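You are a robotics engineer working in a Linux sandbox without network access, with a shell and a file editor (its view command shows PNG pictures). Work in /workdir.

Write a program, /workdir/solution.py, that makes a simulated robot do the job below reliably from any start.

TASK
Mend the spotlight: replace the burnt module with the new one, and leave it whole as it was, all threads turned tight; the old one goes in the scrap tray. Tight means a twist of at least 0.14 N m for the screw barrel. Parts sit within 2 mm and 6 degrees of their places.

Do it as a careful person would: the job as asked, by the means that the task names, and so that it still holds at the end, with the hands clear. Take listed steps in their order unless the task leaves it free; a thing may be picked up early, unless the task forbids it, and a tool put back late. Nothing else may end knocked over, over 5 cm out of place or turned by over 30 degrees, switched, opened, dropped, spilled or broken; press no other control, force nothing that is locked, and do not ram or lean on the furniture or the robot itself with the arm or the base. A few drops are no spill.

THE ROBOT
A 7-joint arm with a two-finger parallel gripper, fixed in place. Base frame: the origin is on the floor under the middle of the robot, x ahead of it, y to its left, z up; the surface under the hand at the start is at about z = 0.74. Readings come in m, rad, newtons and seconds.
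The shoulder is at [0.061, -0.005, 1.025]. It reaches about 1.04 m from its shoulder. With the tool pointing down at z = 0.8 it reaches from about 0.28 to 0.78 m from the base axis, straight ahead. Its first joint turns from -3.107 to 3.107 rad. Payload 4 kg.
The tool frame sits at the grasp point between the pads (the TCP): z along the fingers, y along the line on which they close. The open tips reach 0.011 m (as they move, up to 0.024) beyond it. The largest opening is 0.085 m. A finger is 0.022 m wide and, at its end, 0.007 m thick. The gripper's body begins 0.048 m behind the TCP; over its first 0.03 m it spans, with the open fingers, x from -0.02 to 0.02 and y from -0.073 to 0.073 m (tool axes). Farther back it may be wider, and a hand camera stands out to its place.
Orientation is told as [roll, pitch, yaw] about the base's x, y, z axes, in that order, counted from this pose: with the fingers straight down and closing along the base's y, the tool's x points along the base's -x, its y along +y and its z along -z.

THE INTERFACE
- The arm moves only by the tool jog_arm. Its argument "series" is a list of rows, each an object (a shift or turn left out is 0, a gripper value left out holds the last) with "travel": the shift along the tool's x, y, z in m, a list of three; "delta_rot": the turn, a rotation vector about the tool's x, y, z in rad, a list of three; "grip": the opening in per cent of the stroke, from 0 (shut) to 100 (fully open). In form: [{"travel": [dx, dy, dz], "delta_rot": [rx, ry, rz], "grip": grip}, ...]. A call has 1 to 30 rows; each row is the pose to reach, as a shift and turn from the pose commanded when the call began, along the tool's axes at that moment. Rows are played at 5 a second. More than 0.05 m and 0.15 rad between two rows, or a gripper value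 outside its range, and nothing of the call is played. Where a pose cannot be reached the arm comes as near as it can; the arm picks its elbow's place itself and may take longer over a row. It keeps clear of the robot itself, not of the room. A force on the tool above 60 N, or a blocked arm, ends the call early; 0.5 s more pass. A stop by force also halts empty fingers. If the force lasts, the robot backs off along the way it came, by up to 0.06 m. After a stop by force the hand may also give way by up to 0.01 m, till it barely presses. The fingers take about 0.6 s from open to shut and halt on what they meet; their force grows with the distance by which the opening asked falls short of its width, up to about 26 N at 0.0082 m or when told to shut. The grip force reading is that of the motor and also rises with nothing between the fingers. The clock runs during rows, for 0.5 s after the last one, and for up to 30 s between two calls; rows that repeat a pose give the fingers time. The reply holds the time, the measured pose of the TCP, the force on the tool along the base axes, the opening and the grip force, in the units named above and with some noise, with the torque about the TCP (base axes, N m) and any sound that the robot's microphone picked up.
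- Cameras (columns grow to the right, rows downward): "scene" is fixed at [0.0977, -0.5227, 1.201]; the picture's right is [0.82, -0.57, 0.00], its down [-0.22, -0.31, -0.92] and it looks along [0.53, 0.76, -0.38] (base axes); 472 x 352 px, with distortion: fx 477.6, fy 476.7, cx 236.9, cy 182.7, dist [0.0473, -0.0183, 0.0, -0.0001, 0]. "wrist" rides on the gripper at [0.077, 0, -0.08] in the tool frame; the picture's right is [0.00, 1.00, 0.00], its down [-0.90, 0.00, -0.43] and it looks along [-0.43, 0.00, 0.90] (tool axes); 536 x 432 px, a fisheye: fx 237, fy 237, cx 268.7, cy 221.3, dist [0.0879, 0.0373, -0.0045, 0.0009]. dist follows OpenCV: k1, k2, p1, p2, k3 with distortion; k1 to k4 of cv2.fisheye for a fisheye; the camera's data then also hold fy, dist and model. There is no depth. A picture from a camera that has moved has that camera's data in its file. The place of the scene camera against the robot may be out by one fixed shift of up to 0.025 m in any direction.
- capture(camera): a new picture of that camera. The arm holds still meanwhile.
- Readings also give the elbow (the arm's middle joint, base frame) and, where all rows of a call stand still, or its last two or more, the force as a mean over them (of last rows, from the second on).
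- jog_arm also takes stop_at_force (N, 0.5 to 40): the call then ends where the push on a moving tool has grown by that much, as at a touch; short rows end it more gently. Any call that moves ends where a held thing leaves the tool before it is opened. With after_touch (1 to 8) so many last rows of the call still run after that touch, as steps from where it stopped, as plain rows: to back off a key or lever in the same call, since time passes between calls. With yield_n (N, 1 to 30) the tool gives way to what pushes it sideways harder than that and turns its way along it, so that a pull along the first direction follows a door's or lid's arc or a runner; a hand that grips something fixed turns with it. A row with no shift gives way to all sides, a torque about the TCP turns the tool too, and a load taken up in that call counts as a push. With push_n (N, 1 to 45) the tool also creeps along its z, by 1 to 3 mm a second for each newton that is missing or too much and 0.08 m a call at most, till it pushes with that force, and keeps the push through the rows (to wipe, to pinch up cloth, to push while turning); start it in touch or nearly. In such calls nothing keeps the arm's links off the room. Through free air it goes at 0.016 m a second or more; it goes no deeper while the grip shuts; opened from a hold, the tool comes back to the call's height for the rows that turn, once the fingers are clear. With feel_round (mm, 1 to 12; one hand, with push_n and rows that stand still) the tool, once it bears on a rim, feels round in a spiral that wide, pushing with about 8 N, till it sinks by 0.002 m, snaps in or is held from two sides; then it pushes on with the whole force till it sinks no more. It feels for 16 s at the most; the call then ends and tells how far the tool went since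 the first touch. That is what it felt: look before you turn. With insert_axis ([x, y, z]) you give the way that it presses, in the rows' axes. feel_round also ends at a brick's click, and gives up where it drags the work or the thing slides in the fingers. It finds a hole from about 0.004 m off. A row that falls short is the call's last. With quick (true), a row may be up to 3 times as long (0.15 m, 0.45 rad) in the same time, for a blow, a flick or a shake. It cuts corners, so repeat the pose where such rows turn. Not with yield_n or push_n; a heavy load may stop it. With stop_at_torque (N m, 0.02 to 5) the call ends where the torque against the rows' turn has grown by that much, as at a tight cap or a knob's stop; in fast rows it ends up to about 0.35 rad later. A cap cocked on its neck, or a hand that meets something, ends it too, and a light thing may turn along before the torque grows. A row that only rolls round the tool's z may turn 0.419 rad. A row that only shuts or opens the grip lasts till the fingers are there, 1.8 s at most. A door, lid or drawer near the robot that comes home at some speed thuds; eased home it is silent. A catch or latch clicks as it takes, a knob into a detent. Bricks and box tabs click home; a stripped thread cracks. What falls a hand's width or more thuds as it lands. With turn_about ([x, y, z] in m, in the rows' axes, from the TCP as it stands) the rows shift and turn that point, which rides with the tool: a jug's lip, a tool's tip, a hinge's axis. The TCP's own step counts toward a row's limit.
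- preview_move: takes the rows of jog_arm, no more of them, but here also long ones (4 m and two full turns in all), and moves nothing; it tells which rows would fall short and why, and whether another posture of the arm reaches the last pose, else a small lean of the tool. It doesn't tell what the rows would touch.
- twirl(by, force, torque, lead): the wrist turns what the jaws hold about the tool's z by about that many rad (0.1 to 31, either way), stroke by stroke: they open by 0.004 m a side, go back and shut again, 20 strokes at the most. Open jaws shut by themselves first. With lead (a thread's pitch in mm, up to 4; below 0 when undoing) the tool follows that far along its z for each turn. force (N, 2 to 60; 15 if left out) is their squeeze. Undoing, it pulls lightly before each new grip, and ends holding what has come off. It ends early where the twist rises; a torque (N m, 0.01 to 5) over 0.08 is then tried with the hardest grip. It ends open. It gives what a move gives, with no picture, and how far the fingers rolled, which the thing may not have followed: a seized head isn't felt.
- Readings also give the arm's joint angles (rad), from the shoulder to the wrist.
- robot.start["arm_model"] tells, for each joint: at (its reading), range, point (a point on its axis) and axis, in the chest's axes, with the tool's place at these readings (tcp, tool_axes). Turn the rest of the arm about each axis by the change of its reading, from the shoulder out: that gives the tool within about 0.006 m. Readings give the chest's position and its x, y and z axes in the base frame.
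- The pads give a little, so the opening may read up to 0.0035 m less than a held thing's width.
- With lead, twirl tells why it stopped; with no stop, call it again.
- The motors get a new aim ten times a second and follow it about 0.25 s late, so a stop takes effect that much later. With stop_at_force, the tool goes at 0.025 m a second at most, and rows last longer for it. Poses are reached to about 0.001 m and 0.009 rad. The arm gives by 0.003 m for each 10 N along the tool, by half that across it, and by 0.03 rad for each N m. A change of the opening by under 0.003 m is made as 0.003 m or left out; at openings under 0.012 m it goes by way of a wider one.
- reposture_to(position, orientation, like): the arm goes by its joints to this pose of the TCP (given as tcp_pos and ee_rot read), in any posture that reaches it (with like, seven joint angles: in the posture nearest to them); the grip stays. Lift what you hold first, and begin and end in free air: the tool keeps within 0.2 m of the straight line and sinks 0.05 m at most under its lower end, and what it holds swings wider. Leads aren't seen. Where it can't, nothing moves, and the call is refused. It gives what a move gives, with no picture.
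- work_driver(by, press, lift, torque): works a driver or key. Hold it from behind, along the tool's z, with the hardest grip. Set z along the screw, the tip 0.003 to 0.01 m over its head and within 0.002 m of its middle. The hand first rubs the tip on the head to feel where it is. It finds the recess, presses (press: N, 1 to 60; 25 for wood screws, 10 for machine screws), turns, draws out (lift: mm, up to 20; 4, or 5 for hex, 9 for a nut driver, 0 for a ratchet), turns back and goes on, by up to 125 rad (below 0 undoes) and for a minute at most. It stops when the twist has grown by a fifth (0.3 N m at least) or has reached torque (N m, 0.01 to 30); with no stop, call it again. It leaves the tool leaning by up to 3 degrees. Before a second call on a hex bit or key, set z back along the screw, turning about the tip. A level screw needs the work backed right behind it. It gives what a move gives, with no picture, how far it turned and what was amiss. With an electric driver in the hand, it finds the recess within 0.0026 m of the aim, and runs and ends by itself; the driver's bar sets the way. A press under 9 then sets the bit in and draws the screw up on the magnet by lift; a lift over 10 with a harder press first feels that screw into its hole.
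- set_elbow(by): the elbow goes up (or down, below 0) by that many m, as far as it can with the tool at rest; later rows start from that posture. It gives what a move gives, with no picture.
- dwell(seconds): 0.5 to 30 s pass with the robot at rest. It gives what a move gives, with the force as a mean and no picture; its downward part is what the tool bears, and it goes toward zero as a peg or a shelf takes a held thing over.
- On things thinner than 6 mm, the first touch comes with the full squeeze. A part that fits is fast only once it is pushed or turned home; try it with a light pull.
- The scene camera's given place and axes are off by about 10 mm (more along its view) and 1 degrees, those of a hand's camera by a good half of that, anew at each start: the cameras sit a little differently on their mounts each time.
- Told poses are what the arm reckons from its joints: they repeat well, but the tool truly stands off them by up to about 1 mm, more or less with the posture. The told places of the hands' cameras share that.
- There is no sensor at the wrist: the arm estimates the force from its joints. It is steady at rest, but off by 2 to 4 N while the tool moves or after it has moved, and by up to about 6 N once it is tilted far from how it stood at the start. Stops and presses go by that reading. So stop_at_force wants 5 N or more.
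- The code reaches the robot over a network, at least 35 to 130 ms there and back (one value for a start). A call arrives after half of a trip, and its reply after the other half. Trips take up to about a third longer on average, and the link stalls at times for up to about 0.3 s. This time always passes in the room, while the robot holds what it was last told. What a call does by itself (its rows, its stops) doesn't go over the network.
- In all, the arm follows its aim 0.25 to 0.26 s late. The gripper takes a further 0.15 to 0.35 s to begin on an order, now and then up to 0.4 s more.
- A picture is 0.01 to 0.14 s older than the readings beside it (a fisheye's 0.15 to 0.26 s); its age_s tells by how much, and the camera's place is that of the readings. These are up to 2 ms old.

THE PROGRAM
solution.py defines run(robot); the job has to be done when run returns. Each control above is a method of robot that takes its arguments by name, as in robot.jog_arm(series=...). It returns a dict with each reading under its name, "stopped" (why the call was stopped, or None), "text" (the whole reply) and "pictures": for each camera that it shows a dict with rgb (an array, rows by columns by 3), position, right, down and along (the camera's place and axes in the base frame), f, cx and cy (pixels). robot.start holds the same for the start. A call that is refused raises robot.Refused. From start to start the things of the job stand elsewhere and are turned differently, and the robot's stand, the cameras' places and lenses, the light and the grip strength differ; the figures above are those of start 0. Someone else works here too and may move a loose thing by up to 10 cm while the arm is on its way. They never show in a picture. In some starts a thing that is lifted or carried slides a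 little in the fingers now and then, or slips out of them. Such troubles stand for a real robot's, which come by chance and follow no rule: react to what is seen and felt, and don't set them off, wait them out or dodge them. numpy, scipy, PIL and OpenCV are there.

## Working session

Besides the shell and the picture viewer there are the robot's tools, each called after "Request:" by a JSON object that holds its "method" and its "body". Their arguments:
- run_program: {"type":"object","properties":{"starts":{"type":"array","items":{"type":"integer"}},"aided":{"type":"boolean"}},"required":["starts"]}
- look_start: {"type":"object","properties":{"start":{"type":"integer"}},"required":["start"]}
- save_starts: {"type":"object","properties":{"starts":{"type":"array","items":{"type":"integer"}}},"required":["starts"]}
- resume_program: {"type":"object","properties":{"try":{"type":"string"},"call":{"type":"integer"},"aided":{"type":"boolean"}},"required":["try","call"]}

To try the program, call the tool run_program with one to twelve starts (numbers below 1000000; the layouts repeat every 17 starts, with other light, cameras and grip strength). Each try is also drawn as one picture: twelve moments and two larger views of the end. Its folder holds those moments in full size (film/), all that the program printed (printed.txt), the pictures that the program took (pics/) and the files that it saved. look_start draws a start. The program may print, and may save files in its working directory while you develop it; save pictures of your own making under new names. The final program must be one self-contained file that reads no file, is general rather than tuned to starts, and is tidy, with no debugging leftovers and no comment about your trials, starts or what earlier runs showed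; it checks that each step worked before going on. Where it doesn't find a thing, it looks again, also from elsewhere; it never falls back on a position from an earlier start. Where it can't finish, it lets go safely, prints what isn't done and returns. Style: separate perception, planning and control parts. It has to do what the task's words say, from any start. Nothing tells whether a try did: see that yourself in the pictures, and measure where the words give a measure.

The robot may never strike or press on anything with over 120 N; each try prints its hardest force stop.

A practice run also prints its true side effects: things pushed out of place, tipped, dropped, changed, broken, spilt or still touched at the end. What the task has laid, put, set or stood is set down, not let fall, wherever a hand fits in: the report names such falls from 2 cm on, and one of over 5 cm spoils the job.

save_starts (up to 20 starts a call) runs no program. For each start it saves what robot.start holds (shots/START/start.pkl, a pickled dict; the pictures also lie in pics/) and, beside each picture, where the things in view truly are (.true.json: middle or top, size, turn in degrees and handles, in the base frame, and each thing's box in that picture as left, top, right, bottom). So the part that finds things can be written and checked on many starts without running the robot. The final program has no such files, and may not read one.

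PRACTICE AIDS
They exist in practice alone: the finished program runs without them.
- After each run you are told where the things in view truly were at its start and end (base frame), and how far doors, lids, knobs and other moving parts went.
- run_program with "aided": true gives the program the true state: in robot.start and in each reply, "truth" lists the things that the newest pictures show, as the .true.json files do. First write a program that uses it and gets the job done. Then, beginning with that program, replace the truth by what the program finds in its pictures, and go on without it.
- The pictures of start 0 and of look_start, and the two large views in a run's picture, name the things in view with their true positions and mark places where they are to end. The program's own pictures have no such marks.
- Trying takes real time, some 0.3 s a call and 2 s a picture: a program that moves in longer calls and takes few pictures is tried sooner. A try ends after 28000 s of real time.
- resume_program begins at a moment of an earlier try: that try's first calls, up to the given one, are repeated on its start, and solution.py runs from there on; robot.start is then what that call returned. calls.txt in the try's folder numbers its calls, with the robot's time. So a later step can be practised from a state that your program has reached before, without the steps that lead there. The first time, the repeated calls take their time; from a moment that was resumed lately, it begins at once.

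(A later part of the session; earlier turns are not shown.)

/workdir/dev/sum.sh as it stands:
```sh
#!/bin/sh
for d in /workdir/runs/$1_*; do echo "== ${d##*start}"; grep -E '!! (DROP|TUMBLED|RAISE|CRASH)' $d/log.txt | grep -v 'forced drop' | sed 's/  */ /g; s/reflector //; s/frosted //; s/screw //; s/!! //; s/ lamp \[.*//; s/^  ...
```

```bash
cd /workdir && ls && wc -l src/*.py && cat build.sh && dev/sum.sh 047
```

```text
__pycache__
build.sh
clean.py
dev
pics
runs
shots
solution.py
src
src_022
src_023
src_027
src_032
src_035
src_038
src_043
src_045
src_046
src_047
start0
v
  315 src/a_head.py
  324 src/b_perception.py
  311 src/c_planning.py
  649 src/d_control.py
   73 src/z_debug.py
 1672 total
#!/bin/sh
cd /workdir; cat src/a_head.py src/b_perception.py src/c_planning.py src/d_control.py > clean.py
cp clean.py solution.py
[ "$1" = final ] || cat src/z_debug.py >> solution.py
[ -n "$2" ] && cat $2 >> solution.py
python3 -m py_compile solution.py && wc -l solution.py
== 114
c116 DROP cup step 2 z0.8832 ([0.534, -0.06, 0.756], 58)
c157 RAISE tumble a move ended early (stopped in row 6: the held thing left the tool)
c226 TUMBLED cup ([0.513, -0.159, 0.756], 0)
c392 DROP lens step 8 z ([0.524, 0.225, 0.746], 0)
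c440 DROP barrel step 9 z0.9298 ([0.402, 0.089, 0.773], 180)
c488 TUMBLED barrel ([0.495, -0.045, 0.769], 90)
c506 RAISE pick a move ended early (stopped in row 6: the held thing left the tool)
== 118
c141 DROP module clamp step 3 z0.8627 ([0.505, 0.004, 0.744], 0)
c193 DROP burnt module step 4 z0.8606 ([0.617, -0.071, 0.745], 180)
c281 DROP module clamp step 6 z ([0.564, 0.075, 0.744], 0)
== 119
c67 DROP barrel step 0 z0.9255 ([0.642, 0.13, 0.834], 0)
c233 DROP burnt module step 4 z0.8588 ([0.641, 0.13, 0.814], 0)
c285 RAISE locate the burnt module is nowhere in sight and in reach
== 120
c145 DROP module clamp step 3 z0.8645 ([0.649, 0.024, 0.744], 180)
c243 DROP module clamp step 6 z ([0.695, -0.043, 0.744], 0)
c317 DROP lens step 8 z0.8083 ([0.627, 0.124, 0.746], 0)
== 121
c93 DROP lens step 1 z0.8949 ([0.531, 0.203, 0.748], 176)
c137 TUMBLED lens ([0.409, -0.203, 0.746], 0)
c232 DROP burnt module step 4 z ([0.586, -0.015, 0.741], 0)
c377 DROP barrel step 9 z0.9314 ([0.44, 0.053, 0.773], 0)
== 122
c243 DROP cup step 7 z ([0.622, 0.064, 0.755], 58)
c263 RAISE reach_round the fingers met something on their way to the cup
c280 RAISE reach_round the fingers met something on their way to the cup
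c297 RAISE reach_round the fingers met something on their way to the cup
c314 RAISE reach_round the fingers met something on their way to the cup
c314 RAISE move the cup couldn't be moved in 5 attempts
== 124
c67 DROP barrel step 0 z0.9277 ([0.642, 0.181, 0.834], 0)
c176 DROP cup step 2 z0.8856 ([0.641, 0.18, 0.834], 0)
c228 DROP module clamp step 3 z0.8626 ([0.642, 0.181, 0.822], 0)
c281 RAISE sight a move ended early (stopped in row 12: the held thing left the tool)
c302 RAISE pick a move ended early (stopped in row 6: the held thing left the tool)
== 125
c65 DROP barrel step 0 z0.9267 ([0.643, 0.18, 0.834], 0)
c153 DROP lens step 1 z0.8934 ([0.642, 0.18, 0.852], 0)
c325 DROP cup step 7 z0.8854 ([0.55, 0.233, 0.756], 180)
c337 RAISE locate the barrel is in the way
c400 TUMBLED cup ([0.513, -0.16, 0.756], 58)
c441 TUMBLED cup ([0.509, -0.154, 0.756], 0)
== 126
c149 DROP module clamp step 3 z0.8647 ([0.603, 0.197, 0.744], 0)
c199 DROP burnt module step 4 z0.8608 ([0.667, 0.021, 0.745], 0)
c343 DROP barrel step 9 z0.9223 ([0.487, 0.181, 0.769], 90)
c391 TUMBLED barrel ([0.546, 0.12, 0.773], 0)
== 127
c71 DROP barrel step 0 z0.9291 ([0.544, 0.071, 0.773], 0)
c198 DROP burnt module step 4 z0.8606 ([0.764, -0.077, 0.745], 180)
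c273 DROP module clamp step 6 z0.8629 ([0.571, -0.015, 0.744], 180)
== 128
c91 DROP lens step 1 z0.8931 ([0.575, 0.103, 0.746], 180)
c135 TUMBLED lens ([0.54, -0.203, 0.746], 0)
c207 DROP module clamp step 3 z0.8629 ([0.6, 0.076, 0.744], 0)
c305 DROP module clamp step 6 z0.8636 ([0.489, 0.116, 0.744], 0)
== 129
c91 DROP lens step 1 z0.8928 ([0.589, 0.181, 0.854], 10)
c121 RAISE locate the lens is nowhere in sight and in reach
```

```bash
cd /workdir && cat src/a_head.py src/b_perception.py
```

```text
"""Mend the spotlight: take it apart, swap the burnt module for the new one, and rebuild it.

The file has five parts: geometry, descriptions of the things and the hand, perception (edge
models fitted to wrist pictures), planning (where to look, grip and park), and control (arm
motions, checked skills and the job itself). Units are metres, radians, newtons and seconds.
"""
from dataclasses import dataclass

import cv2
import numpy as np
from scipy.spatial.transform import Rotation


# =================================================================================================
# Geometry
# =================================================================================================

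def turn(x=0.0, y=0.0, z=0.0):
    """The rotation matrix of a rotation vector."""
    return cv2.Rodrigues(np.array([x, y, z], float))[0]


def unit(vectors):
    return vectors / (np.linalg.norm(vectors, axis=-1, keepdims=True) + 1e-12)


def apart(a, b):
    """The horizontal distance between points."""
    return np.linalg.norm(np.asarray(a)[..., :2] - np.asarray(b)[..., :2], axis=-1)


class Pose:
    """A rigid placement: position p and rotation matrix R."""

    def __init__(self, p=(0.0, 0.0, 0.0), R=np.eye(3)):
        self.p = np.array(p, float)
        self.R = np.array(R, float)

    def __matmul__(self, other):
        return Pose(self.apply(other.p), self.R @ other.R)

    def inverse(self):
        return Pose(-self.R.T @ self.p, self.R.T)

    def apply(self, points):
        return points @ self.R.T + self.p

    def nudged(self, shift=(0.0, 0.0, 0.0), rotation=(0.0, 0.0, 0.0)):
        """Shifted and turned along its own axes."""
        return self @ Pose(shift, turn(*rotation))

    def shifted(self, x=0.0, y=0.0, z=0.0):
        """Shifted along the axes of the frame that it is given in."""
        return Pose(self.p + (x, y, z), self.R)

    def at_height(self, z):
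        return self.shifted(z=z - self.z)

    def step_to(self, other):
        """The shift and rotation vector, in its own axes, that lead to another pose."""
        step = self.inverse() @ other
        return step.p, Rotation.from_matrix(step.R).as_rotvec()

    @property
    def z(self):
        return self.p[2]

    @property
    def yaw(self):
        return np.arctan2(-self.R[0, 1], self.R[1, 1])

    @property
    def tilt(self):
        return np.arccos(np.clip(self.R[2, 2], -1.0, 1.0))


def upright(place, z, yaw):
    return Pose((place[0], place[1], z), turn(z=yaw))


# =================================================================================================
# The things and the hand
# =================================================================================================

class Outline:
    """Points on the edges of a solid.

    Each has a tangent, the normals of the two faces that meet there, and a shade: 1 where the
    inner side is known to be the lighter one, -1 for the outer side, 0 if it can be either.
    Smooth points lie on a curved wall, and make an edge only where the line of sight grazes it.
    """

    def __init__(self, *pieces, pose=Pose()):
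        points, tangents, faces, self.shades, self.smooth = map(np.concatenate, zip(*pieces))
        self.points, self.tangents, self.faces = pose.apply(points), tangents @ pose.R.T, faces @ pose.R.T


def piece(points, tangents, faces, shade=0, smooth=False):
    tangents, *faces = (np.broadcast_to(vectors, points.shape) for vectors in (tangents, *faces))
    return points, tangents, np.stack(faces, axis=1), np.full(len(points), shade), np.full(len(points), smooth)


def level_edge(points, outward, hole=False, thin=False, under=False, shade=0):
    """A piece of outline where a top face (or an underside) meets a wall.

    The edge of a thin plate counts only where its wall is out of sight, for the two edges of
    that wall can't be told apart.
    """
    cap = np.array([0.0, 0.0, -1.0 if under else 1.0])
    faces = [0.45 * cap - outward] * 2 if thin else [cap, cap if hole else outward]
    return piece(points, np.cross(cap, outward), faces, shade)


def spokes(count):
    angles = np.arange(count) * 2 * np.pi / count
    return np.column_stack([np.cos(angles), np.sin(angles), np.zeros(count)])


def corners(x, y, z=0.0):
    return np.array([[x, y, z], [-x, y, z], [-x, -y, z], [x, -y, z]])


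def ring(radius, z=0.0, x=0.0, **kind):
    outward = spokes(int(np.clip(radius * 3500, 12, 64)))
    return level_edge(outward * radius + (x, 0.0, z), outward, **kind)


def frame(length, width, z=0.0, trim=0.06, **kind):
    """A rectangle, without the given share of each side at its corners."""
    ends = corners(length / 2, width / 2, z)
    shares = np.linspace(trim, 1 - trim, 14)[:, None]
    points = np.vstack([a + (b - a) * shares for a, b in zip(ends, np.roll(ends, -1, axis=0))])
    return level_edge(points, np.repeat(np.roll(spokes(4), -1, axis=0), len(shares), axis=0), **kind)


def pin_holes(z=0.0, under=False):
    return [ring(0.002, z, x, hole=True, under=under) for x in (0.014, -0.014)]


def stroke(start, end, count):
    """A straight piece of outline that is seen from every side."""
    return piece(np.linspace(start, end, count), unit(np.subtract(end, start)), [(1, 0, 0), (-1, 0, 0)])


def wall(upper, lower, count):
    """A round wall between two rings, each given as its radius and its z."""
    outward = np.tile(spokes(36), (count, 1))
    radius, z = np.repeat(np.linspace(upper, lower, count), 36, axis=0).T[..., None]
    rising = unit(outward * (upper[0] - lower[0]) + (0.0, 0.0, upper[1] - lower[1]))
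    normals = np.cross(np.cross((0.0, 0.0, 1.0), outward), rising)
    return piece(outward * radius + z * (0.0, 0.0, 1.0), rising, [normals] * 2, smooth=True)


@dataclass(frozen=True)
class Colour:
    """Ranges of hue (degrees, -90 to 270), saturation and value."""
    hue: tuple = (-90, 270)
    saturation: tuple = (0.0, 1.0)
    value: tuple = (0.0, 1.0)


@dataclass(frozen=True, eq=False)
class Thing:
    """Something to be seen. Its frame sits in the middle of its top, x along its length."""
    name: str
    outline: Outline
    colour: Colour
    probes: np.ndarray          # points that show this colour
    length: float = 0.0
    width: float = 0.0
    height: float = 0.0
    level: float = 0.0          # of its top over the bench, when it is in its place
    grip: float = 0.0           # how far below its top the finger tips take it
    entry: float = 0.0          # how far over its seat it first meets the lamp
    symmetry: float = 180.0     # the degrees of turn after which it looks the same, unless it is round
    tumble: float = 0.0         # if it is overturned: by how much its x end is raised toward righting it

    @property
    def is_round(self):
        return self.length == self.width

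    @property
    def is_flat(self):
        return self.height < 0.01

    @property
    def box(self):
        return np.vstack([corners(self.length / 2, self.width / 2, z) for z in (0.0, -self.height)])

    def span(self, hold):
        """Its size across the jaws, given its pose in the tool frame."""
        return self.length if abs(hold.R[1, 0]) > 0.7 else self.width


PALE = Colour(saturation=(0.0, 0.3), value=(0.22, 1.0))

BARREL = Thing(
    "screw barrel",
    Outline(ring(0.0283, -0.0006, thin=True), ring(0.0194, hole=True), ring(0.029, -0.066, under=True)),
    PALE, spokes(8) * 0.024, 0.058, 0.058, 0.066, level=0.122, grip=0.04, entry=0.058)
LENS = Thing(
    "frosted lens",
    Outline(ring(0.0233), ring(0.0234, -0.009, under=True)),
    PALE, np.vstack([spokes(8) * 0.019, spokes(4) * 0.008]), 0.047, 0.047, 0.013,
    level=0.118, grip=0.0075, entry=0.004)
CUP = Thing(
    "reflector cup",
    Outline(ring(0.0231, shade=1), ring(0.0209, hole=True, shade=-1)),
    Colour(), spokes(4) * 0.022, 0.046, 0.046, 0.031, level=0.109, grip=0.012, entry=0.007)
CLAMP = Thing(
    "module clamp",
    Outline(frame(0.038, 0.03), ring(0.0091, hole=True), *pin_holes(),
            frame(0.038, 0.03, -0.009, under=True)),
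    Colour((12, 30), (0.42, 1.0), (0.25, 1.0)), corners(0.013, 0.01), 0.038, 0.03, 0.009,
    level=0.085, grip=0.0075, entry=0.006)
OLD_MODULE = Thing(
    "burnt module",
    Outline(frame(0.0378, 0.0278, thin=True)),
    Colour((18, 50), (0.22, 0.65), (0.12, 0.85)), corners(0.0155, 0.0105), 0.038, 0.028, 0.003,
    level=0.076, grip=0.006)
NEW_MODULE = Thing(
    "new module",
    Outline(frame(0.0378, 0.0278, thin=True), ring(0.0068, 0.0004, hole=True), *pin_holes()),
    Colour((30, 65), (0.4, 1.0), (0.3, 1.0)), spokes(4) * 0.002, 0.038, 0.028, 0.003,
    level=0.076, grip=0.006, entry=0.009)
BODY = Thing(
    "spotlight body",
    Outline(ring(0.0242, shade=1), frame(0.061, 0.061, -0.0072, trim=0.1)),
    Colour(), corners(0.025, 0.025, -0.007), 0.062, 0.062, 0.058, level=0.0635)
TRAY = Thing(
    "scrap tray",
    Outline(frame(0.1266, 0.096, -0.0015, trim=0.12, shade=-1)),
    Colour((-15, 14), (0.35, 1.0), (0.15, 1.0)), corners(0.035, 0.025, -0.013), 0.13, 0.1, 0.03,
    level=0.03)

# How parts come to lie after a fall. The clamp is the same either way up.
FLIPPED_LENS = Thing(
    LENS.name,
    Outline(ring(0.0192, under=True, shade=-1), ring(0.0233, -0.004), ring(0.0234, -0.013, under=True)),
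    PALE, LENS.probes, 0.047, 0.047, 0.013, grip=0.0115, tumble=1.97)
OVERTURNED = (
    Thing(BARREL.name,
          Outline(ring(0.0284, -0.0003), ring(0.0284, -0.0657, under=True),
                  wall((0.0287, -0.003), (0.0287, -0.063), 24),
                  pose=Pose((0.033, 0.0, -0.029), turn(y=np.pi / 2))),
          PALE, corners(0.02, 0.01, -0.002), 0.066, 0.058, 0.058, grip=0.04, tumble=np.pi / 2),
    Thing(BARREL.name,
          Outline(ring(0.0285, thin=True), ring(0.025, hole=True, shade=-1), ring(0.0285, -0.066, under=True)),
          Colour(), spokes(4) * 0.027, 0.058, 0.058, 0.066, grip=0.04, tumble=np.pi / 2),
    Thing(CUP.name,
          Outline(ring(0.0231, thin=True), ring(0.0088, -0.031, under=True),
                  wall((0.0231, -0.001), (0.0231, -0.007), 5), wall((0.0222, -0.0095), (0.013, -0.024), 13),
                  pose=Pose((0.0034, 0.0, -0.0195), turn(y=1.01))),
          PALE, corners(0.001, 0.004, -0.01) - (0.016, 0.0, 0.0), 0.055, 0.046, 0.043,
          grip=0.029, symmetry=360.0, tumble=1.01),
    Thing(CUP.name,
          Outline(ring(0.0061, hole=True, shade=-1), ring(0.0231, -0.023, thin=True)),
          Colour(value=(0.0, 0.3)), spokes(4) * 0.002, 0.046, 0.046, 0.031, grip=0.0295, tumble=1.97),
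    FLIPPED_LENS,
    Thing(NEW_MODULE.name,
          Outline(frame(0.0378, 0.0278, thin=True), *pin_holes()),
          PALE, NEW_MODULE.probes, 0.038, 0.028, 0.003, grip=0.006, tumble=1.97))

STAND_LEVEL = 0.021     # the top of the new module over the bench, on its stand
PIN_LEVEL = 0.082
TRAY_FLOOR = 0.005
TRAY_WALL = 0.006
THREAD_LENGTH = 0.0045
THREAD_ANGLE = 6 * np.pi

# The silhouette of the fully opened pads, in the tool frame.
FINGERS = Thing(
    "fingers",
    Outline(*[stroke(np.multiply(start, (1, side, 1)), np.multiply(end, (1, side, 1)), count)
              for side in (1, -1) for start, end, count in (
                  ((0.00983, 0.04406, 0.00927), (0.01034, 0.04782, 0.00880), 8),
                  ((0.01095, 0.04921, 0.00697), (0.01062, 0.04957, 0.00108), 6),
                  ((0.00571, 0.04292, 0.01171), (-0.00643, 0.04280, 0.01146), 10),
                  ((-0.01104, 0.04276, 0.00325), (-0.01060, 0.04252, -0.02004), 16))]),
    Colour(value=(0.0, 0.3)), np.vstack([corners(0.004, 0.043, z) for z in (0.004, -0.012)]))

FULLY_OPEN = 0.085
WORK_YAW = -np.pi / 2                           # leaves the wrist room to roll either way
FINGERS_DOWN = np.diag([-1.0, 1.0, -1.0])       # the tool's axes at roll, pitch and yaw 0
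GIVEN_CAMERA = Pose((0.077, 0.0, -0.0798), turn(y=-np.arcsin(0.43)) @ turn(z=np.pi / 2))


def guises(part):
    """All the ways in which a part may lie, the upright one first."""
    return [part] + [thing for thing in OVERTURNED if thing.name == part.name]


def tip_reach(opening):
    """How far the finger tips stand beyond the TCP; they swing on links as the jaws shut."""
    return np.sqrt(0.0575 ** 2 - (opening / 2 - 0.0055) ** 2) - 0.033


def squared_by_pads(part, hold):
    """Where a part goes, in the tool frame, as the pads shut on it: centred, and square to them."""
    axis = hold.R[:, 2]
    rotation = turn(y=np.arctan2(-axis[0], -axis[2])) @ FINGERS_DOWN
    quarters = 0 if part.is_round else round(Pose(R=rotation.T @ hold.R).yaw / (np.pi / 2))
    return Pose(hold.p * (1, 0, 1), rotation @ turn(z=quarters * np.pi / 2))


def hand_boxes(opening):
    """The corners of boxes round the pads, the links and the palm, in the tool frame."""
    tip, inner = tip_reach(opening), opening / 2
    spans = [((-0.04, 0.0), (-0.045, 0.045), (-0.07, -0.046))]
    for side in (1, -1):
        spans.append(((-0.012, 0.012), (side * inner, side * (inner + 0.013)), (tip - 0.04, tip)))
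        spans.append(((-0.02, 0.018), (side * inner, side * 0.075), (-0.07, tip - 0.036)))
    return [np.array([(x, y, z) for x in xs for y in ys for z in zs]) for xs, ys, zs in spans]


# =================================================================================================
# Perception
# =================================================================================================

# How far a fit may stray from its guess: shifts and turns along the thing's own axes.
ON_LEVEL = (0.01, 0.01, 0.0007, 0.0, 0.0, 0.3)
UPRIGHT = (0.01, 0.01, 0.005, 0.0, 0.0, 0.3)
LEANING = (0.01, 0.01, 0.005, 0.1, 0.1, 0.3)
FIRMLY_HELD = (0.0004, 0.0003, 0.0006, 0.003, 0.003, 0.01)
SLID_STRAIGHT = (0.0003, 0.0003, 0.005, 0.003, 0.005, 0.01)
SLID = (0.005, 0.0003, 0.005, 0.003, 0.05, 0.01)

RECOGNISED = 0.62       # the share of an outline that has to lie on edges of the picture
BEYOND_DOUBT = 0.8
DIMLY_SEEN = 0.5
SHADE_RANGE = 0.25      # from farther off, a narrow rim doesn't show lighter than what is round it


class Picture:
    """A fisheye picture of the wrist camera, with the tool's pose at that moment."""

    def __init__(self, data, tool):
        self.image = cv2.GaussianBlur(np.asarray(data["rgb"], np.float32), (0, 0), 0.6)
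        self.hsv = cv2.cvtColor(np.minimum(self.image / 255, 1), cv2.COLOR_RGB2HSV)
        self.hsv[..., 0] = (self.hsv[..., 0] + 90) % 360 - 90
        self.glare = cv2.erode(self.image.mean(axis=2), np.ones((3, 3), np.uint8)) > 238
        self.grain = self._edge_directions()
        self.focus = np.array([data["f"], data["fy"]])
        self.centre = np.array([data["cx"], data["cy"]])
        self.bend = np.append(np.asarray(data["dist"])[::-1], 1.0)
        axes = np.column_stack([data["right"], data["down"], data["along"]])
        camera = Pose(data["position"], Rotation.from_matrix(axes).as_matrix())
        by_camera = camera @ GIVEN_CAMERA.inverse()
        self.tool = Pose((by_camera.p + 2 * tool.p) / 3, by_camera.R)

    def _edge_directions(self):
< truncated lines 352-359 >
...nts[..., 0], points[..., 1]) + 1e-9
        angle = np.arctan2(off_axis, points[..., 2])
        scale = angle * np.polyval(self.bend, angle ** 2) / off_axis
        return points[..., :2] * scale[..., None] * self.focus + self.centre

    def rays(self, pixels):
        """The directions of pixels in the camera's frame."""
        flat = (pixels - self.centre) / self.focus
        angles = np.linspace(0.0, 1.5, 200)
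        angle = np.interp(np.linalg.norm(flat, axis=1), angles * np.polyval(self.bend, angles ** 2), angles)
        return np.column_stack([unit(flat) * np.sin(angle)[:, None], np.cos(angle)])

    def nearest_edges(self, pixels, normals, shades, reach):
        """For each pixel: how far along its normal the likeliest edge lies, and its contrast."""
        steps = np.arange(-reach - 1.5, reach + 1.51, 0.5)
        lines = pixels[:, None] + steps[:, None] * normals[:, None]
        along = (normals[:, ::-1] * (1, -1))[:, None]
        profiles = np.array([cv2.remap(self.image, (lines + side * along).astype(np.float32), None,
                                       cv2.INTER_CUBIC) for side in (-0.8, 0.0, 0.8)])
        fall = (profiles[:, :, :-2] - profiles[:, :, 2:]).mean(axis=0)
        contrast = np.sqrt((fall ** 2).mean(axis=2)) * (fall.mean(axis=2) * shades[:, None] >= 0)
        askew = np.sqrt(((profiles[0] - profiles[2])[:, 2:-2] ** 2).mean(axis=2)) / 1.6
        before, here, after = contrast[:, :-2], contrast[:, 1:-1], contrast[:, 2:]
        steps = steps[2:-2]
        peaks = (here >= before) & (here > after) & (askew < 0.4 * here + 0.5)
        merit = peaks * here / (here + 8) * np.exp(-(steps / reach) ** 2 / 2)
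        best = np.arange(len(pixels)), merit.argmax(axis=1)
        curve = np.minimum(before[best] - 2 * here[best] + after[best], -1e-6)
        fraction = np.clip((before[best] - after[best]) / curve, -1, 1) / 4
        return steps[best[1]] + fraction, here[best] * (merit[best] > 0)


def look_up(image, pixels):
    """The image's values at the nearest pixels."""
    columns = np.clip(np.rint(pixels[..., 0]), 0, image.shape[1] - 1).astype(int)
    rows = np.clip(np.rint(pixels[..., 1]), 0, image.shape[0] - 1).astype(int)
    return image[rows, columns]


class View:
    """A picture with the camera's pose in some frame, and boxes that block its sight."""

    def __init__(self, picture, camera, blinds=()):
        self.picture, self.camera = picture, camera
        self.open = np.zeros(picture.image.shape[:2], np.uint8)
        cv2.circle(self.open, tuple(int(c) for c in picture.centre), int(1.2 * picture.focus[0]), 1, -1)
        self.open[:3] = self.open[-3:] = self.open[:, :3] = self.open[:, -3:] = 0
        for box in blinds:
            between = (box[:, None] + box[None]).reshape(-1, 3) / 2
            cv2.fillConvexPoly(self.open, cv2.convexHull(np.rint(self.project(between)).astype(np.int32)), 0)

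    def project(self, points):
        return self.picture.project((points - self.camera.p) @ self.camera.R)

    def sees(self, pixels):
        return look_up(self.open, pixels) > 0

    def colours(self, points):
        return cv2.remap(self.picture.image, self.project(points)[None].astype(np.float32), None, cv2.INTER_LINEAR)

    def grid(self, z, pitch=2.0):
        """The points at height z that lie behind a grid of pixels."""
        rows, columns = self.open.shape
        pixels = np.mgrid[0:columns:pitch, 0:rows:pitch].reshape(2, -1).T
        rays = self.picture.rays(pixels[self.sees(pixels)]) @ self.camera.R.T
        rays = rays[rays[:, 2] < -0.35]
        return self.camera.p + rays * ((z - self.camera.z) / rays[:, 2:])

    def in_line(self, places, point):
        """Which of the places lie on about the same line of sight as a point."""
        return np.linalg.norm(np.cross(unit(places - self.camera.p), point - self.camera.p), axis=1) < 0.02

    def facing(self, outline, pose):
        """Which points of an outline lie on the side that is turned to the camera."""
        toward = unit(pose.inverse().apply(self.camera.p) - outline.points)
        squarely = np.einsum("nfk,nk->nf", outline.faces, toward).max(axis=1)
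        return np.where(outline.smooth, np.abs(squarely) < 0.085, squarely > 0.25)

    def trace(self, points, tangents):
        """The pixels of edge points, and the edge's outward normals in the picture."""
        pixels = self.project(points)
        along = self.project(points + 1e-4 * tangents) - pixels
        return pixels, unit(along[..., ::-1] * (-1, 1))

    def coloured(self, thing, rotation, places):
        """At which of the places the picture has the thing's colour."""
        pixels = self.project(places[:, None] + thing.probes @ rotation.T)
        low, high = np.transpose([thing.colour.hue, thing.colour.saturation, thing.colour.value])
        hsv = look_up(self.picture.hsv, pixels)
        return ((hsv >= low) & (hsv <= high)).all(axis=2).mean(axis=1) > 0.7

    def likeness(self, thing, rotation, places):
        """How well the picture's edges follow the thing's outline at each place, up to 1."""
        outline = thing.outline
        chosen = np.flatnonzero(self.facing(outline, Pose(places.mean(axis=0), rotation)))
        chosen = chosen[::max(1, len(chosen) // 40)]
        pixels, normals = self.trace(places[:, None] + outline.points[chosen] @ rotation.T,
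                                     outline.tangents[chosen] @ rotation.T)
        grain, x, y = look_up(self.picture.grain, pixels), normals[..., 0], normals[..., 1]
        return ((grain[..., 0] * (x * x - y * y) + grain[..., 1] * 2 * x * y) * self.sees(pixels)).mean(axis=1)

    def is_bare(self, centre, radius):
        """Whether a level disc is in sight and shows nothing but the plain grey bench."""
        steps = np.arange(-radius, radius + 1e-6, 0.002)
        x, y = np.meshgrid(steps, steps)
        pixels = self.project(np.dstack([x, y, 0 * x]) + centre)
        disc = np.hypot(x, y) <= radius
        seen = disc & (cv2.erode(look_up(self.open, pixels), np.ones((7, 7), np.uint8)) > 0)
        if seen.sum() < 0.6 * disc.sum():
            return False
        patch = np.log(cv2.GaussianBlur(look_up(self.picture.image, pixels), (0, 0), 1.0) + 10)
        steep = cv2.morphologyEx(patch, cv2.MORPH_GRADIENT, np.ones((3, 3), np.uint8)).max(axis=2)
        saturation = np.median(look_up(self.picture.hsv, pixels)[seen, 1])
        return (steep[seen] > 0.22).sum() < 6 and saturation < 0.3


@dataclass
class Match:
    pose: Pose
    support: float      # the share of the outline found, in the view that shows least of it


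def fit(thing, views, guess, spread, reaches=(4.0, 2.5, 1.5, 1.5)):
    """Move a guessed pose until the thing's outline lies on the edges in all the views.

    Beside the pose, the state holds a slight change of scale, so that edges that bloom don't
    pass for depth, and a slight shift of each view but the first, for the arm's own errors.
    """
    outline = thing.outline
    sigma = np.concatenate([spread, [0.008], [0.0, 0.0], np.full(2 * len(views) - 2, 0.7)])
    state = np.zeros(len(sigma))

    def placed(values):
        return guess.nudged(values[:3], values[3:6]).apply(outline.points * (1 + values[6]))

    for reach in reaches:
        pose, points = guess.nudged(state[:3], state[3:6]), placed(state)
        varied = np.array([placed(state[:7] + change) for change in 1e-5 * np.eye(7)])
        found = []
        for index, view in enumerate(views):
            own = slice(7 + 2 * index, 9 + 2 * index)
            facing = view.facing(outline, pose)
            pixels, normals = view.trace(points, outline.tangents @ pose.R.T)
            seen = facing & view.sees(pixels) & ~look_up(view.picture.glare, pixels)
            if seen.sum() <= 0.4 * facing.sum():
                return Match(guess, 0.0)
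            pixels, normals = pixels[seen], normals[seen]
            slopes = np.zeros((len(pixels), len(state)))
            slopes[:, :7] = ((view.project(varied[:, seen]) - pixels) * normals).sum(axis=2).T / 1e-5
            slopes[:, own] = normals
            shades = outline.shades[seen] * (np.linalg.norm(pose.p - view.camera.p) < SHADE_RANGE)
            edges = view.picture.nearest_edges(pixels + state[own], normals, shades, reach)
            found.append((slopes * sigma, *edges))
        step = robust_step(*map(np.concatenate, zip(*found)), state / np.maximum(sigma, 1e-12), reach)
        state += step * sigma
    support = min(np.mean((np.abs(offsets - slopes @ step) < 0.9) & (contrast > 3.5))
                  for slopes, offsets, contrast in found)
    plausible = abs(state[6]) < 0.03 and np.abs(state[7:]).max() < 4.0
    return Match(guess.nudged(state[:3], state[3:6]), support * plausible)


def robust_step(slopes, offsets, contrast, strayed, reach):
    """A least squares step, in sigmas, that heeds clear edges and ignores stray ones."""
    step = np.zeros(len(strayed))
    for tolerance in reach / np.array([1, 2, 3, 4, 4]):
        weights = 4 * contrast ** 2 / (contrast ** 2 + 36) / (1 + ((offsets - slopes @ step) / tolerance) ** 2)
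        step = np.linalg.solve(slopes.T @ (slopes * weights[:, None]) + np.eye(len(step)),
                               slopes.T @ (weights * offsets) - strayed)
    return step


def shortlist(poses, count):
    """The first few of some ranked poses, and as many more that each lie somewhere else."""
    chosen = poses[:count]
    for pose in poses[count:]:
        if len(chosen) < 2 * count and all(apart(pose.p, other.p) > 0.04 for other in chosen):
            chosen.append(pose)
    return chosen


def search(thing, views, trials, spread, tries=5):
    """The best match among trial poses, which come as pairs of a rotation and many places."""
    view, ranked = views[0], []
    for rotation, places in trials:
        places = places[view.coloured(thing, rotation, places)]
        if len(places):
            patches, scores = np.rint((places - places.mean(axis=0)) / 0.1) @ (1, 100, 0), np.zeros(len(places))
            for patch in np.unique(patches):
                scores[patches == patch] = view.likeness(thing, rotation, places[patches == patch])
            for _ in range(tries):
                best = scores.argmax()
                ranked.append((scores[best], Pose(places[best], rotation)))
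                scores[np.linalg.norm(places - places[best], axis=1) < 0.004] = 0.0
    poses = [pose for score, pose in sorted(ranked, key=lambda entry: -entry[0]) if score > 0.15]
    matches = [fit(thing, views, pose, spread) for pose in shortlist(poses, tries)]
    return max(matches, key=lambda match: match.support, default=Match(Pose(), 0.0))


def search_level(thing, views, near, radius, spread=UPRIGHT, taken=()):
    """Look for a thing that stands upright at about the height of a pose, within a radius of it."""
    places = views[0].grid(near.z)
    places = places[apart(places, near.p) < radius]
    for place in taken:
        hidden = views[0].in_line(places, place) & (place[2] > near.z)
        places = places[(apart(places, place) > 0.025) & ~hidden]
    yaws = [near.yaw] if thing.is_round else WORK_YAW + np.radians(np.arange(-90, thing.symmetry - 90, 7.5))
    return search(thing, views, [(turn(z=yaw), places) for yaw in yaws], spread)


def search_leaning(thing, views, level):
    """A level match, or a clearly better one in which the thing leans or lies on something."""
    if not 0.15 < level.support < 0.85:
        return level
    places = level.pose.p + np.mgrid[-10:11, -10:11, -4:9:4].reshape(3, -1).T * 0.0014
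    leans = np.vstack([np.zeros(3), spokes(6) * 0.2, spokes(12) * 0.4])
    leaning = search(thing, views, [(turn(*lean) @ level.pose.R, places) for lean in leans], LEANING, 10)
    return leaning if leaning.support > max(level.support, RECOGNISED) + 0.12 else level


def is_lens_flipped(view, pose):
    """Whether a lens lies upside down: its rim is then darker than the raised disc within."""
    rim, disc = (view.colours(pose.apply(spokes(24) * radius)).mean(axis=2) for radius in (0.0208, 0.0172))
    return np.percentile(rim / disc, 35) < 0.955


def body_rise(before, after, body):
    """How far the spotlight's body has risen between two views, judged by its near corners."""
    points = np.mgrid[-34:35, -34:35, -7:-6].reshape(3, -1).T * 0.001
    points = body.apply(points[np.hypot(points[:, 0], points[:, 1]) > 0.034])
    points = points[apart(points, before.camera.p) < apart(body.p, before.camera.p)]
    rises = np.arange(-0.004, 0.0161, 0.001)
    shown = before.colours(points).ravel()
    likeness = [np.corrcoef(shown, after.colours(points + (0.0, 0.0, rise)).ravel())[0, 1] for rise in rises]
    return rises[np.argmax(likeness)]


class Eye:
    """The wrist camera."""

    def __init__(self, robot):
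        self.robot = robot
        self.mount = GIVEN_CAMERA

    def picture(self, tool):
        return Picture(self.robot.capture(camera="wrist")["pictures"]["wrist"], tool)

    def calibrate(self, pictures):
        """Find how the camera truly sits on the hand, from pictures of the open fingers."""
        views = [View(picture, GIVEN_CAMERA) for picture in pictures]
        places = np.mgrid[-14:15, -14:15, -14:15].reshape(3, -1).T * 0.0013
        match = search(FINGERS, views, [(np.eye(3), places)], (0.01, 0.01, 0.01, 0.01, 0.01, 0.01))
        if match.support > RECOGNISED:
            self.mount = match.pose.inverse() @ GIVEN_CAMERA
        return match.support > RECOGNISED

    def view(self, picture, opening, load=()):
        """A picture as a view of the room, past the hand and the box of what it holds."""
        blinds = [picture.tool.apply(box) for box in (*hand_boxes(opening), *load)]
        return View(picture, picture.tool @ self.mount, blinds)

    def find_in_hand(self, picture, part, expected):
        """The match of a part between the pads, in the tool frame, and whether it has slid.

        An overturned part doesn't show clearly enough from there, and is set down by touch alone.
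        """
        if part.tumble:
            return Match(expected, 0.0), False
        views = [View(picture, self.mount)]
        firm = fit(part, views, expected, FIRMLY_HELD, reaches=(2.5, 1.5, 1.5))
        in_place = np.linalg.norm(np.subtract(*views[0].project(np.array([firm.pose.p, expected.p])))) < 2.0
        if in_place and firm.support > BEYOND_DOUBT:
            return firm, False
        places = np.mgrid[-18:19, 0:1, -24:40].reshape(3, -1).T * 0.0008
        straight = search(part, views, [(expected.R, expected.p + places[places[:, 0] == 0])], SLID_STRAIGHT, 2)
        trials = [(turn(y=pitch) @ expected.R, expected.p + places) for pitch in np.arange(-0.3, 0.31, 0.1)]
        anyhow = search(part, views, trials, SLID)
        if in_place and firm.support > max(straight.support - 0.1, anyhow.support - 0.2):
            return firm, False
        return straight if straight.support > anyhow.support - 0.12 else anyhow, True
```

```bash
cd /workdir && cat src/c_planning.py
```

```text
# =================================================================================================
# Planning
# =================================================================================================

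SHOULDER = np.array([0.06, 0.0, 1.025])
HAND_LENGTH = 0.3095            # from the wrist's bend to the TCP
ARM_LENGTH = 0.724              # from the shoulder to the wrist's bend, with the elbow still bent
GIVEN_BENCH = 0.74
LOOKOUT_Z = 1.08
LOOKOUTS = ((0.53, 0.2), (0.53, -0.05), (0.5, 0.36), (0.48, -0.3), (0.38, 0.1))
ANY_SPIN = np.radians(np.arange(0, 360, 10))
JAW_PLAY = 0.014                # how much wider than a part the jaws open round it
ROOM = 0.008                    # the gap that the hand should keep from other things
SLANT = 1.1                     # how far the hand can lean with its finger tips on the bench
LANE = np.array([0.0, -0.13, 0.0])      # the way that a part goes while it is tumbled
LEFTMOST = 0.55                 # a lane's greatest bearing: the leaning arm has to stay over the work


def pointing_down(place, z, yaw=WORK_YAW):
    return upright(place, z, yaw) @ Pose(R=FINGERS_DOWN)


def overreach(tool):
    """The horizontal shift by which a tool pose lies beyond the arm's reach."""
    arm = tool.p - HAND_LENGTH * tool.R[:, 2] - SHOULDER
    allowed = np.sqrt(max(ARM_LENGTH ** 2 - arm[2] ** 2, 0.0))
    return arm[:2] * max(0.0, 1 - allowed / np.linalg.norm(arm[:2]))


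def pulled_in(tool):
    return tool.shifted(*-overreach(tool))


def wrist_roll(tool):
    """How far the last joint is from its stop; it rolls the way that tightens, up to a full turn."""
    return (np.arctan2(tool.p[1], tool.p[0]) - tool.yaw) % (2 * np.pi)


def wrist_allows(tool):
    return 0.25 < wrist_roll(tool) < 0.8 + np.pi


def off_lane(thing, pose):
    """How far an overturned part is turned from the heading in which it can be tumbled."""
    half = np.radians(thing.symmetry) / 2
    return abs((pose.yaw - WORK_YAW + half) % (2 * half) - half) if thing.tumble and not thing.is_round else 0.0


def leaned_to_reach(tool, pivot, axis):
    """The pose leaned about an axis through a point on its z by as little as it takes, or None."""
    for lean in sorted(np.arange(-0.5, 0.51, 0.01), key=abs):
        leaned = tool.nudged((0.0, 0.0, pivot), lean * np.asarray(axis)).nudged((0.0, 0.0, -pivot))
        if not overreach(leaned.shifted(z=0.04)).any():
            return leaned
    return None


@dataclass
class Obstacle:
    """An upright box with rounded corners, or just its wall. Its frame sits in the middle of its top."""
    pose: Pose
    rounding: float = 0.0
    core: tuple = (0.0, 0.0)        # its half sizes, without the rounding
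    wall: float = np.inf

    @classmethod
    def around(cls, thing, pose):
        if thing.is_round:
            return cls(pose, thing.width / 2)
        return cls(pose, 0.0, (thing.length / 2, thing.width / 2), TRAY_WALL if thing is TRAY else np.inf)

    def distance(self, points):
        """How far some points are from it, as seen from above."""
        beyond = np.abs((points - self.pose.p) @ turn(z=self.pose.yaw))[..., :2] - self.core
        outside = np.linalg.norm(np.maximum(beyond, 0), axis=-1) + np.minimum(beyond.max(axis=-1), 0) - self.rounding
        return np.maximum(outside, -outside - self.wall)

    def gap(self, centres, radii):
        """How far the nearest of some balls is from it."""
        return (np.maximum(self.distance(centres), centres[:, 2] - self.pose.z) - radii).min()


class World:
    """What is known of the bench and the things on it."""

    def __init__(self):
        self.bench_readings = {}    # the bench's height, by each part as it first sat on the lamp
        self.lamp = None            # the pose of the spotlight's body
        self.stand = None           # where the new module was found
        self.stack = [OLD_MODULE, CLAMP, CUP, LENS, BARREL]     # what sits on it, bottom up
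        self.places = {}            # where each thing was last seen
        self.fallen = None          # the name of a part that has fallen and not been picked up since
        self.balked = []            # the tool poses at which the hand has met something since its last pick
        self.overviews = []

    @property
    def bench(self):
        return float(np.median(list(self.bench_readings.values()) or GIVEN_BENCH))

    @property
    def lamp_top(self):
        return self.bench + max([PIN_LEVEL] + [part.level for part in self.stack])

    @property
    def skyline(self):
        """The height that clears everything, wherever the loose parts stand."""
        return max([self.lamp_top] + [pose.z for pose in self.places.values()])

    @property
    def parked(self):
        return [part for part, pose in self.places.items()
                if part is not TRAY and abs(pose.z - part.height - self.bench) < 0.004]

    def taken(self, besides):
        """The places where other loose parts than the given one are known to be."""
        return [pose.p for thing, pose in self.places.items() if thing not in (self.guise(besides), TRAY, *self.stack)]

    def guise(self, part):
        """The way in which a part was last seen to lie."""
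        return next((thing for thing in self.places if thing.name == part.name), part)

    def put(self, thing, pose):
        self.places.pop(self.guise(thing), None)
        self.places[thing] = pose

    def lose(self, part, place):
        """Record that a part has left the hand over a place, and may lie anyhow and on anything."""
        self.put(part, upright(place, self.skyline + part.height, WORK_YAW))
        self.fallen = part.name

    def lift(self, part):
        """Record that a part has been picked up."""
        if part in self.stack:
            self.stack.remove(part)
        if part.name == self.fallen:
            self.fallen = None
        self.balked.clear()
        del self.places[part]

    def seat(self, part):
        return self.lamp.at_height(self.bench + part.level)

    def on_lamp(self, pose):
        return apart(pose.p, self.lamp.p) < 0.005 and pose.z > self.lamp.z

    def note(self, part, pose):
        """Record a measured part. One that sits at its level on the lamp tells where that stands."""
        self.put(part, pose)
        if part in self.stack and abs(pose.z - self.seat(part).z) < 0.02:
            self.bench_readings.setdefault(part, pose.z - part.level)
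            self.lamp = upright(pose.p, self.bench + BODY.level, self.lamp.yaw if part.is_round else pose.yaw)
        return pose

    def resting_heights(self, thing):
        """Where a thing's top may be: on the lamp if it was there, on the bench, or on the stand."""
        seated = [self.seat(thing).z] if thing in (BODY, *self.stack) else []
        return seated + [ground + thing.height for ground in (self.bench, self.stand.z - NEW_MODULE.height)]

    def obstacles(self, besides=()):
        """What stands on the bench, but for the things at some places."""
        found = [Obstacle(self.lamp.at_height(self.bench + 0.02), 0.062),
                 Obstacle(self.lamp.at_height(self.bench + 0.057), 0.044),
                 Obstacle(self.lamp.at_height(self.lamp_top), 0.03),
                 Obstacle(self.stand.at_height(self.bench + 0.008), core=(0.036, 0.025)),
                 Obstacle(self.stand, core=(0.019, 0.008))]
        found += [Obstacle.around(thing, pose) for thing, pose in self.places.items() if thing not in self.stack]
        return [entry for entry in found if all(apart(entry.pose.p, place) > 0.012 for place in besides)]

    def is_roomy(self, place):
        """Whether the hand fits round a part at a place, however it is turned."""
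        return all(obstacle.distance(place) > 0.085 for obstacle in self.obstacles())

    def is_free(self, place):
        return self.is_roomy(place) and any(view.is_bare(place, 0.07) for view in self.overviews)

    def crowding(self, grasp, besides=()):
        """How much room a grasp lacks round the hand, and, counting for less, round its line of sight."""
        inner, tip = grasp.opening / 2, tip_reach(grasp.opening)
        # Both are taken as balls: x, y, z in the tool frame, and the radius.
        finger = [(0.005, inner + 0.007, tip - 0.008, 0.008), (-0.005, inner + 0.007, tip - 0.008, 0.008),
                  (0.0, inner + 0.02, -0.03, 0.02), (0.0, 0.055, -0.06, 0.025)]
        hand = np.vstack([finger, np.multiply(finger, (1, -1, 1, 1)), (*GIVEN_CAMERA.p, 0.03), (0, 0, -0.095, 0.045)])
        sight = np.linspace((*GIVEN_CAMERA.p, 0.0), (*grasp.hold.p, grasp.part.width / 2), 8)[2:6]
        obstacles = self.obstacles([grasp.pose.p, *besides])
        by_hand, by_sight = (min(obstacle.gap(grasp.tool.apply(balls[:, :3]), balls[:, 3]) for obstacle in obstacles)
                             for balls in (hand, sight))
        return max(0.0, ROOM - by_hand) ** 2 / ROOM + max(0.0, ROOM - by_sight) / 3


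@dataclass
class Grasp:
    """A part at a pose, with the tool that takes or holds it there."""
    part: Thing
    tool: Pose
    hold: Pose      # the part in the tool frame
    play: float = JAW_PLAY

    @property
    def pose(self):
        return self.tool @ self.hold

    @property
    def opening(self):
        return self.part.span(self.hold) + self.play


def handiest(world, grasps, besides=()):
    """Of some grasps, the one with room round it that is nearest to the usual attitude, or None."""
    def cost(grasp):
        part, tool = grasp.part, grasp.tool
        balked = sum(apart(tool.p, other.p) < 0.02 and abs(tool.R[:, 1] @ other.R[:, 1]) > 0.9
                     for other in world.balked)
        swing = np.linalg.norm(tool.step_to(pointing_down(tool.p, tool.z))[1])
        lean = np.pi - tool.tilt + 2 * abs(tool.R[2, 1])
        crosswise = part.span(grasp.hold) != part.width
        backward = part.tumble > 0 and grasp.hold.R[1, 1] < 0
        return (600 * world.crowding(grasp, besides) + 8 * balked + swing + 3 * lean
                + 2 * (crosswise or backward) + 2.5 * (grasp.play < JAW_PLAY) + 4 * off_lane(part, grasp.pose))
    return min((grasp for grasp in grasps if wrist_allows(grasp.tool)), key=cost, default=None)


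def viewpoint(place, z):
    """The tool pose from which the camera looks almost straight down on a place."""
    return pointing_down(place, z).nudged((-0.062, 0.0, 0.0))


def plan_grip(world, part, pose, besides=()):
    """The grasp that takes a part from above, or None if the arm can't get there.

    Where room is short, a flat part can be taken off its middle, with the jaws barely open.
    """
    grasps, styles = [], [(0.0, JAW_PLAY)]
    if part.is_flat:
        styles += [(0.008, 0.007), (-0.008, 0.007)]
    for spin in WORK_YAW - pose.yaw + ANY_SPIN if part.is_round else ANY_SPIN[::9 if part.is_flat else 18]:
        attitude = Pose(R=turn(z=spin) @ FINGERS_DOWN)
        tip = tip_reach(part.span(attitude.inverse()))
        for offset, play in styles:
            tool = leaned_to_reach(pose @ attitude.nudged((offset, 0.0, part.grip - tip)), tip, (0, 1, 0))
            if tool:
                grasps.append(Grasp(part, tool, tool.inverse() @ pose, play))
    return handiest(world, grasps, besides)


def part_in_the_way(world, grasp):
    """A taller part on the bench that has to make room for a grasp, or None."""
    if world.crowding(grasp) < 0.002:
        return None
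    for other, pose in sorted(world.places.items(), key=lambda entry: apart(entry[1].p, grasp.pose.p)):
        if other.is_round and pose.z > grasp.pose.z + 0.002 and other not in world.stack:
            freed = plan_grip(world, grasp.part, grasp.pose, [pose.p])
            if world.crowding(freed, [pose.p]) < world.crowding(grasp) - 0.001:
                return other
    return None


def plan_setting(world, part, hold, goal, spins):
    """The pose for a held part, turned about the vertical by one of the spins to suit the arm."""
    tools = [goal.nudged(rotation=(0.0, 0.0, spin)) @ hold.inverse() for spin in spins]
    grasp = handiest(world, [Grasp(part, tool, hold) for tool in tools
                             if not overreach(tool.shifted(z=part.entry + 0.015)).any()])
    return grasp and grasp.pose


def plan_scrapping(world, hold):
    """The pose for the held old module on the middle of the tray's floor."""
    tray = world.places[TRAY]
    sideways = unit(np.cross(tray.p - SHOULDER, (0.0, 0.0, 1.0)))
    tools = [upright(tray.p, world.bench + TRAY_FLOOR + OLD_MODULE.height, yaw) @ hold.inverse()
             for yaw in WORK_YAW + ANY_SPIN]
    tools = [leaned_to_reach(tool, hold.z, sideways @ tool.R) for tool in tools]
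    grasp = handiest(world, [Grasp(OLD_MODULE, tool, hold) for tool in tools if tool])
    return grasp and grasp.pose


def plan_tumble(world, thing):
    """The slanted grasp of an overturned part in its lane, and the tool pose that sets it down tumbled."""
    pose = world.places[thing]
    lowest_corner = Pose((-0.003, 0.0, -thing.grip), FINGERS_DOWN @ turn(y=SLANT))
    heading = upright(pose.p, pose.z, WORK_YAW if thing.is_round else pose.yaw)
    tool = (heading @ lowest_corner).nudged((0.011, 0.0, -tip_reach(thing.width)))
    grasp = Grasp(thing, tool, tool.inverse() @ pose)
    end = tool.nudged(rotation=(0.0, -thing.tumble, 0.0)).shifted(*LANE)
    return grasp, end.shifted(z=world.bench - (end @ grasp.hold).apply(thing.box)[:, 2].min())


def parking_spots(world, part):
    """Bare spots on the robot's side of the lamp, well away from everything, the nearest first.

    An overturned part needs a whole lane of them.
    """
    grid = np.mgrid[-0.4:0.4:0.015, -0.4:0.4:0.015].reshape(2, -1).T + world.lamp.p[:2]
    distance = apart(grid, SHOULDER)
    grid = grid[(distance > 0.33) & (distance < 0.66) & (grid[:, 0] < world.lamp.p[0] - 0.1)]
    if part.tumble:
        grid = grid[(np.arctan2(grid[:, 1], grid[:, 0]) < LEFTMOST) & (apart(grid, SHOULDER - 2 * LANE) < 0.66)]
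    for place in grid[np.argsort(apart(grid, world.lamp.p))]:
        spot = np.append(place, world.bench)
        if all(world.is_free(spot + share * LANE) for share in ((0.0, 0.5, 1.0) if part.tumble else (0.0,))):
            yield spot


def likeliest_offset(misses):
    """Where a seat most likely is against its measured place, given the offsets that missed it."""
    offsets = np.mgrid[-15:16, -15:16, 0:1].reshape(3, -1).T * 0.0002
    belief = np.exp(-(np.linalg.norm(offsets, axis=1) / 0.0013) ** 2)
    for miss in misses:
        belief *= 1 - 0.9 * np.exp(-(apart(offsets, miss) / 0.0009) ** 2)
    return offsets[belief.argmax()]
```

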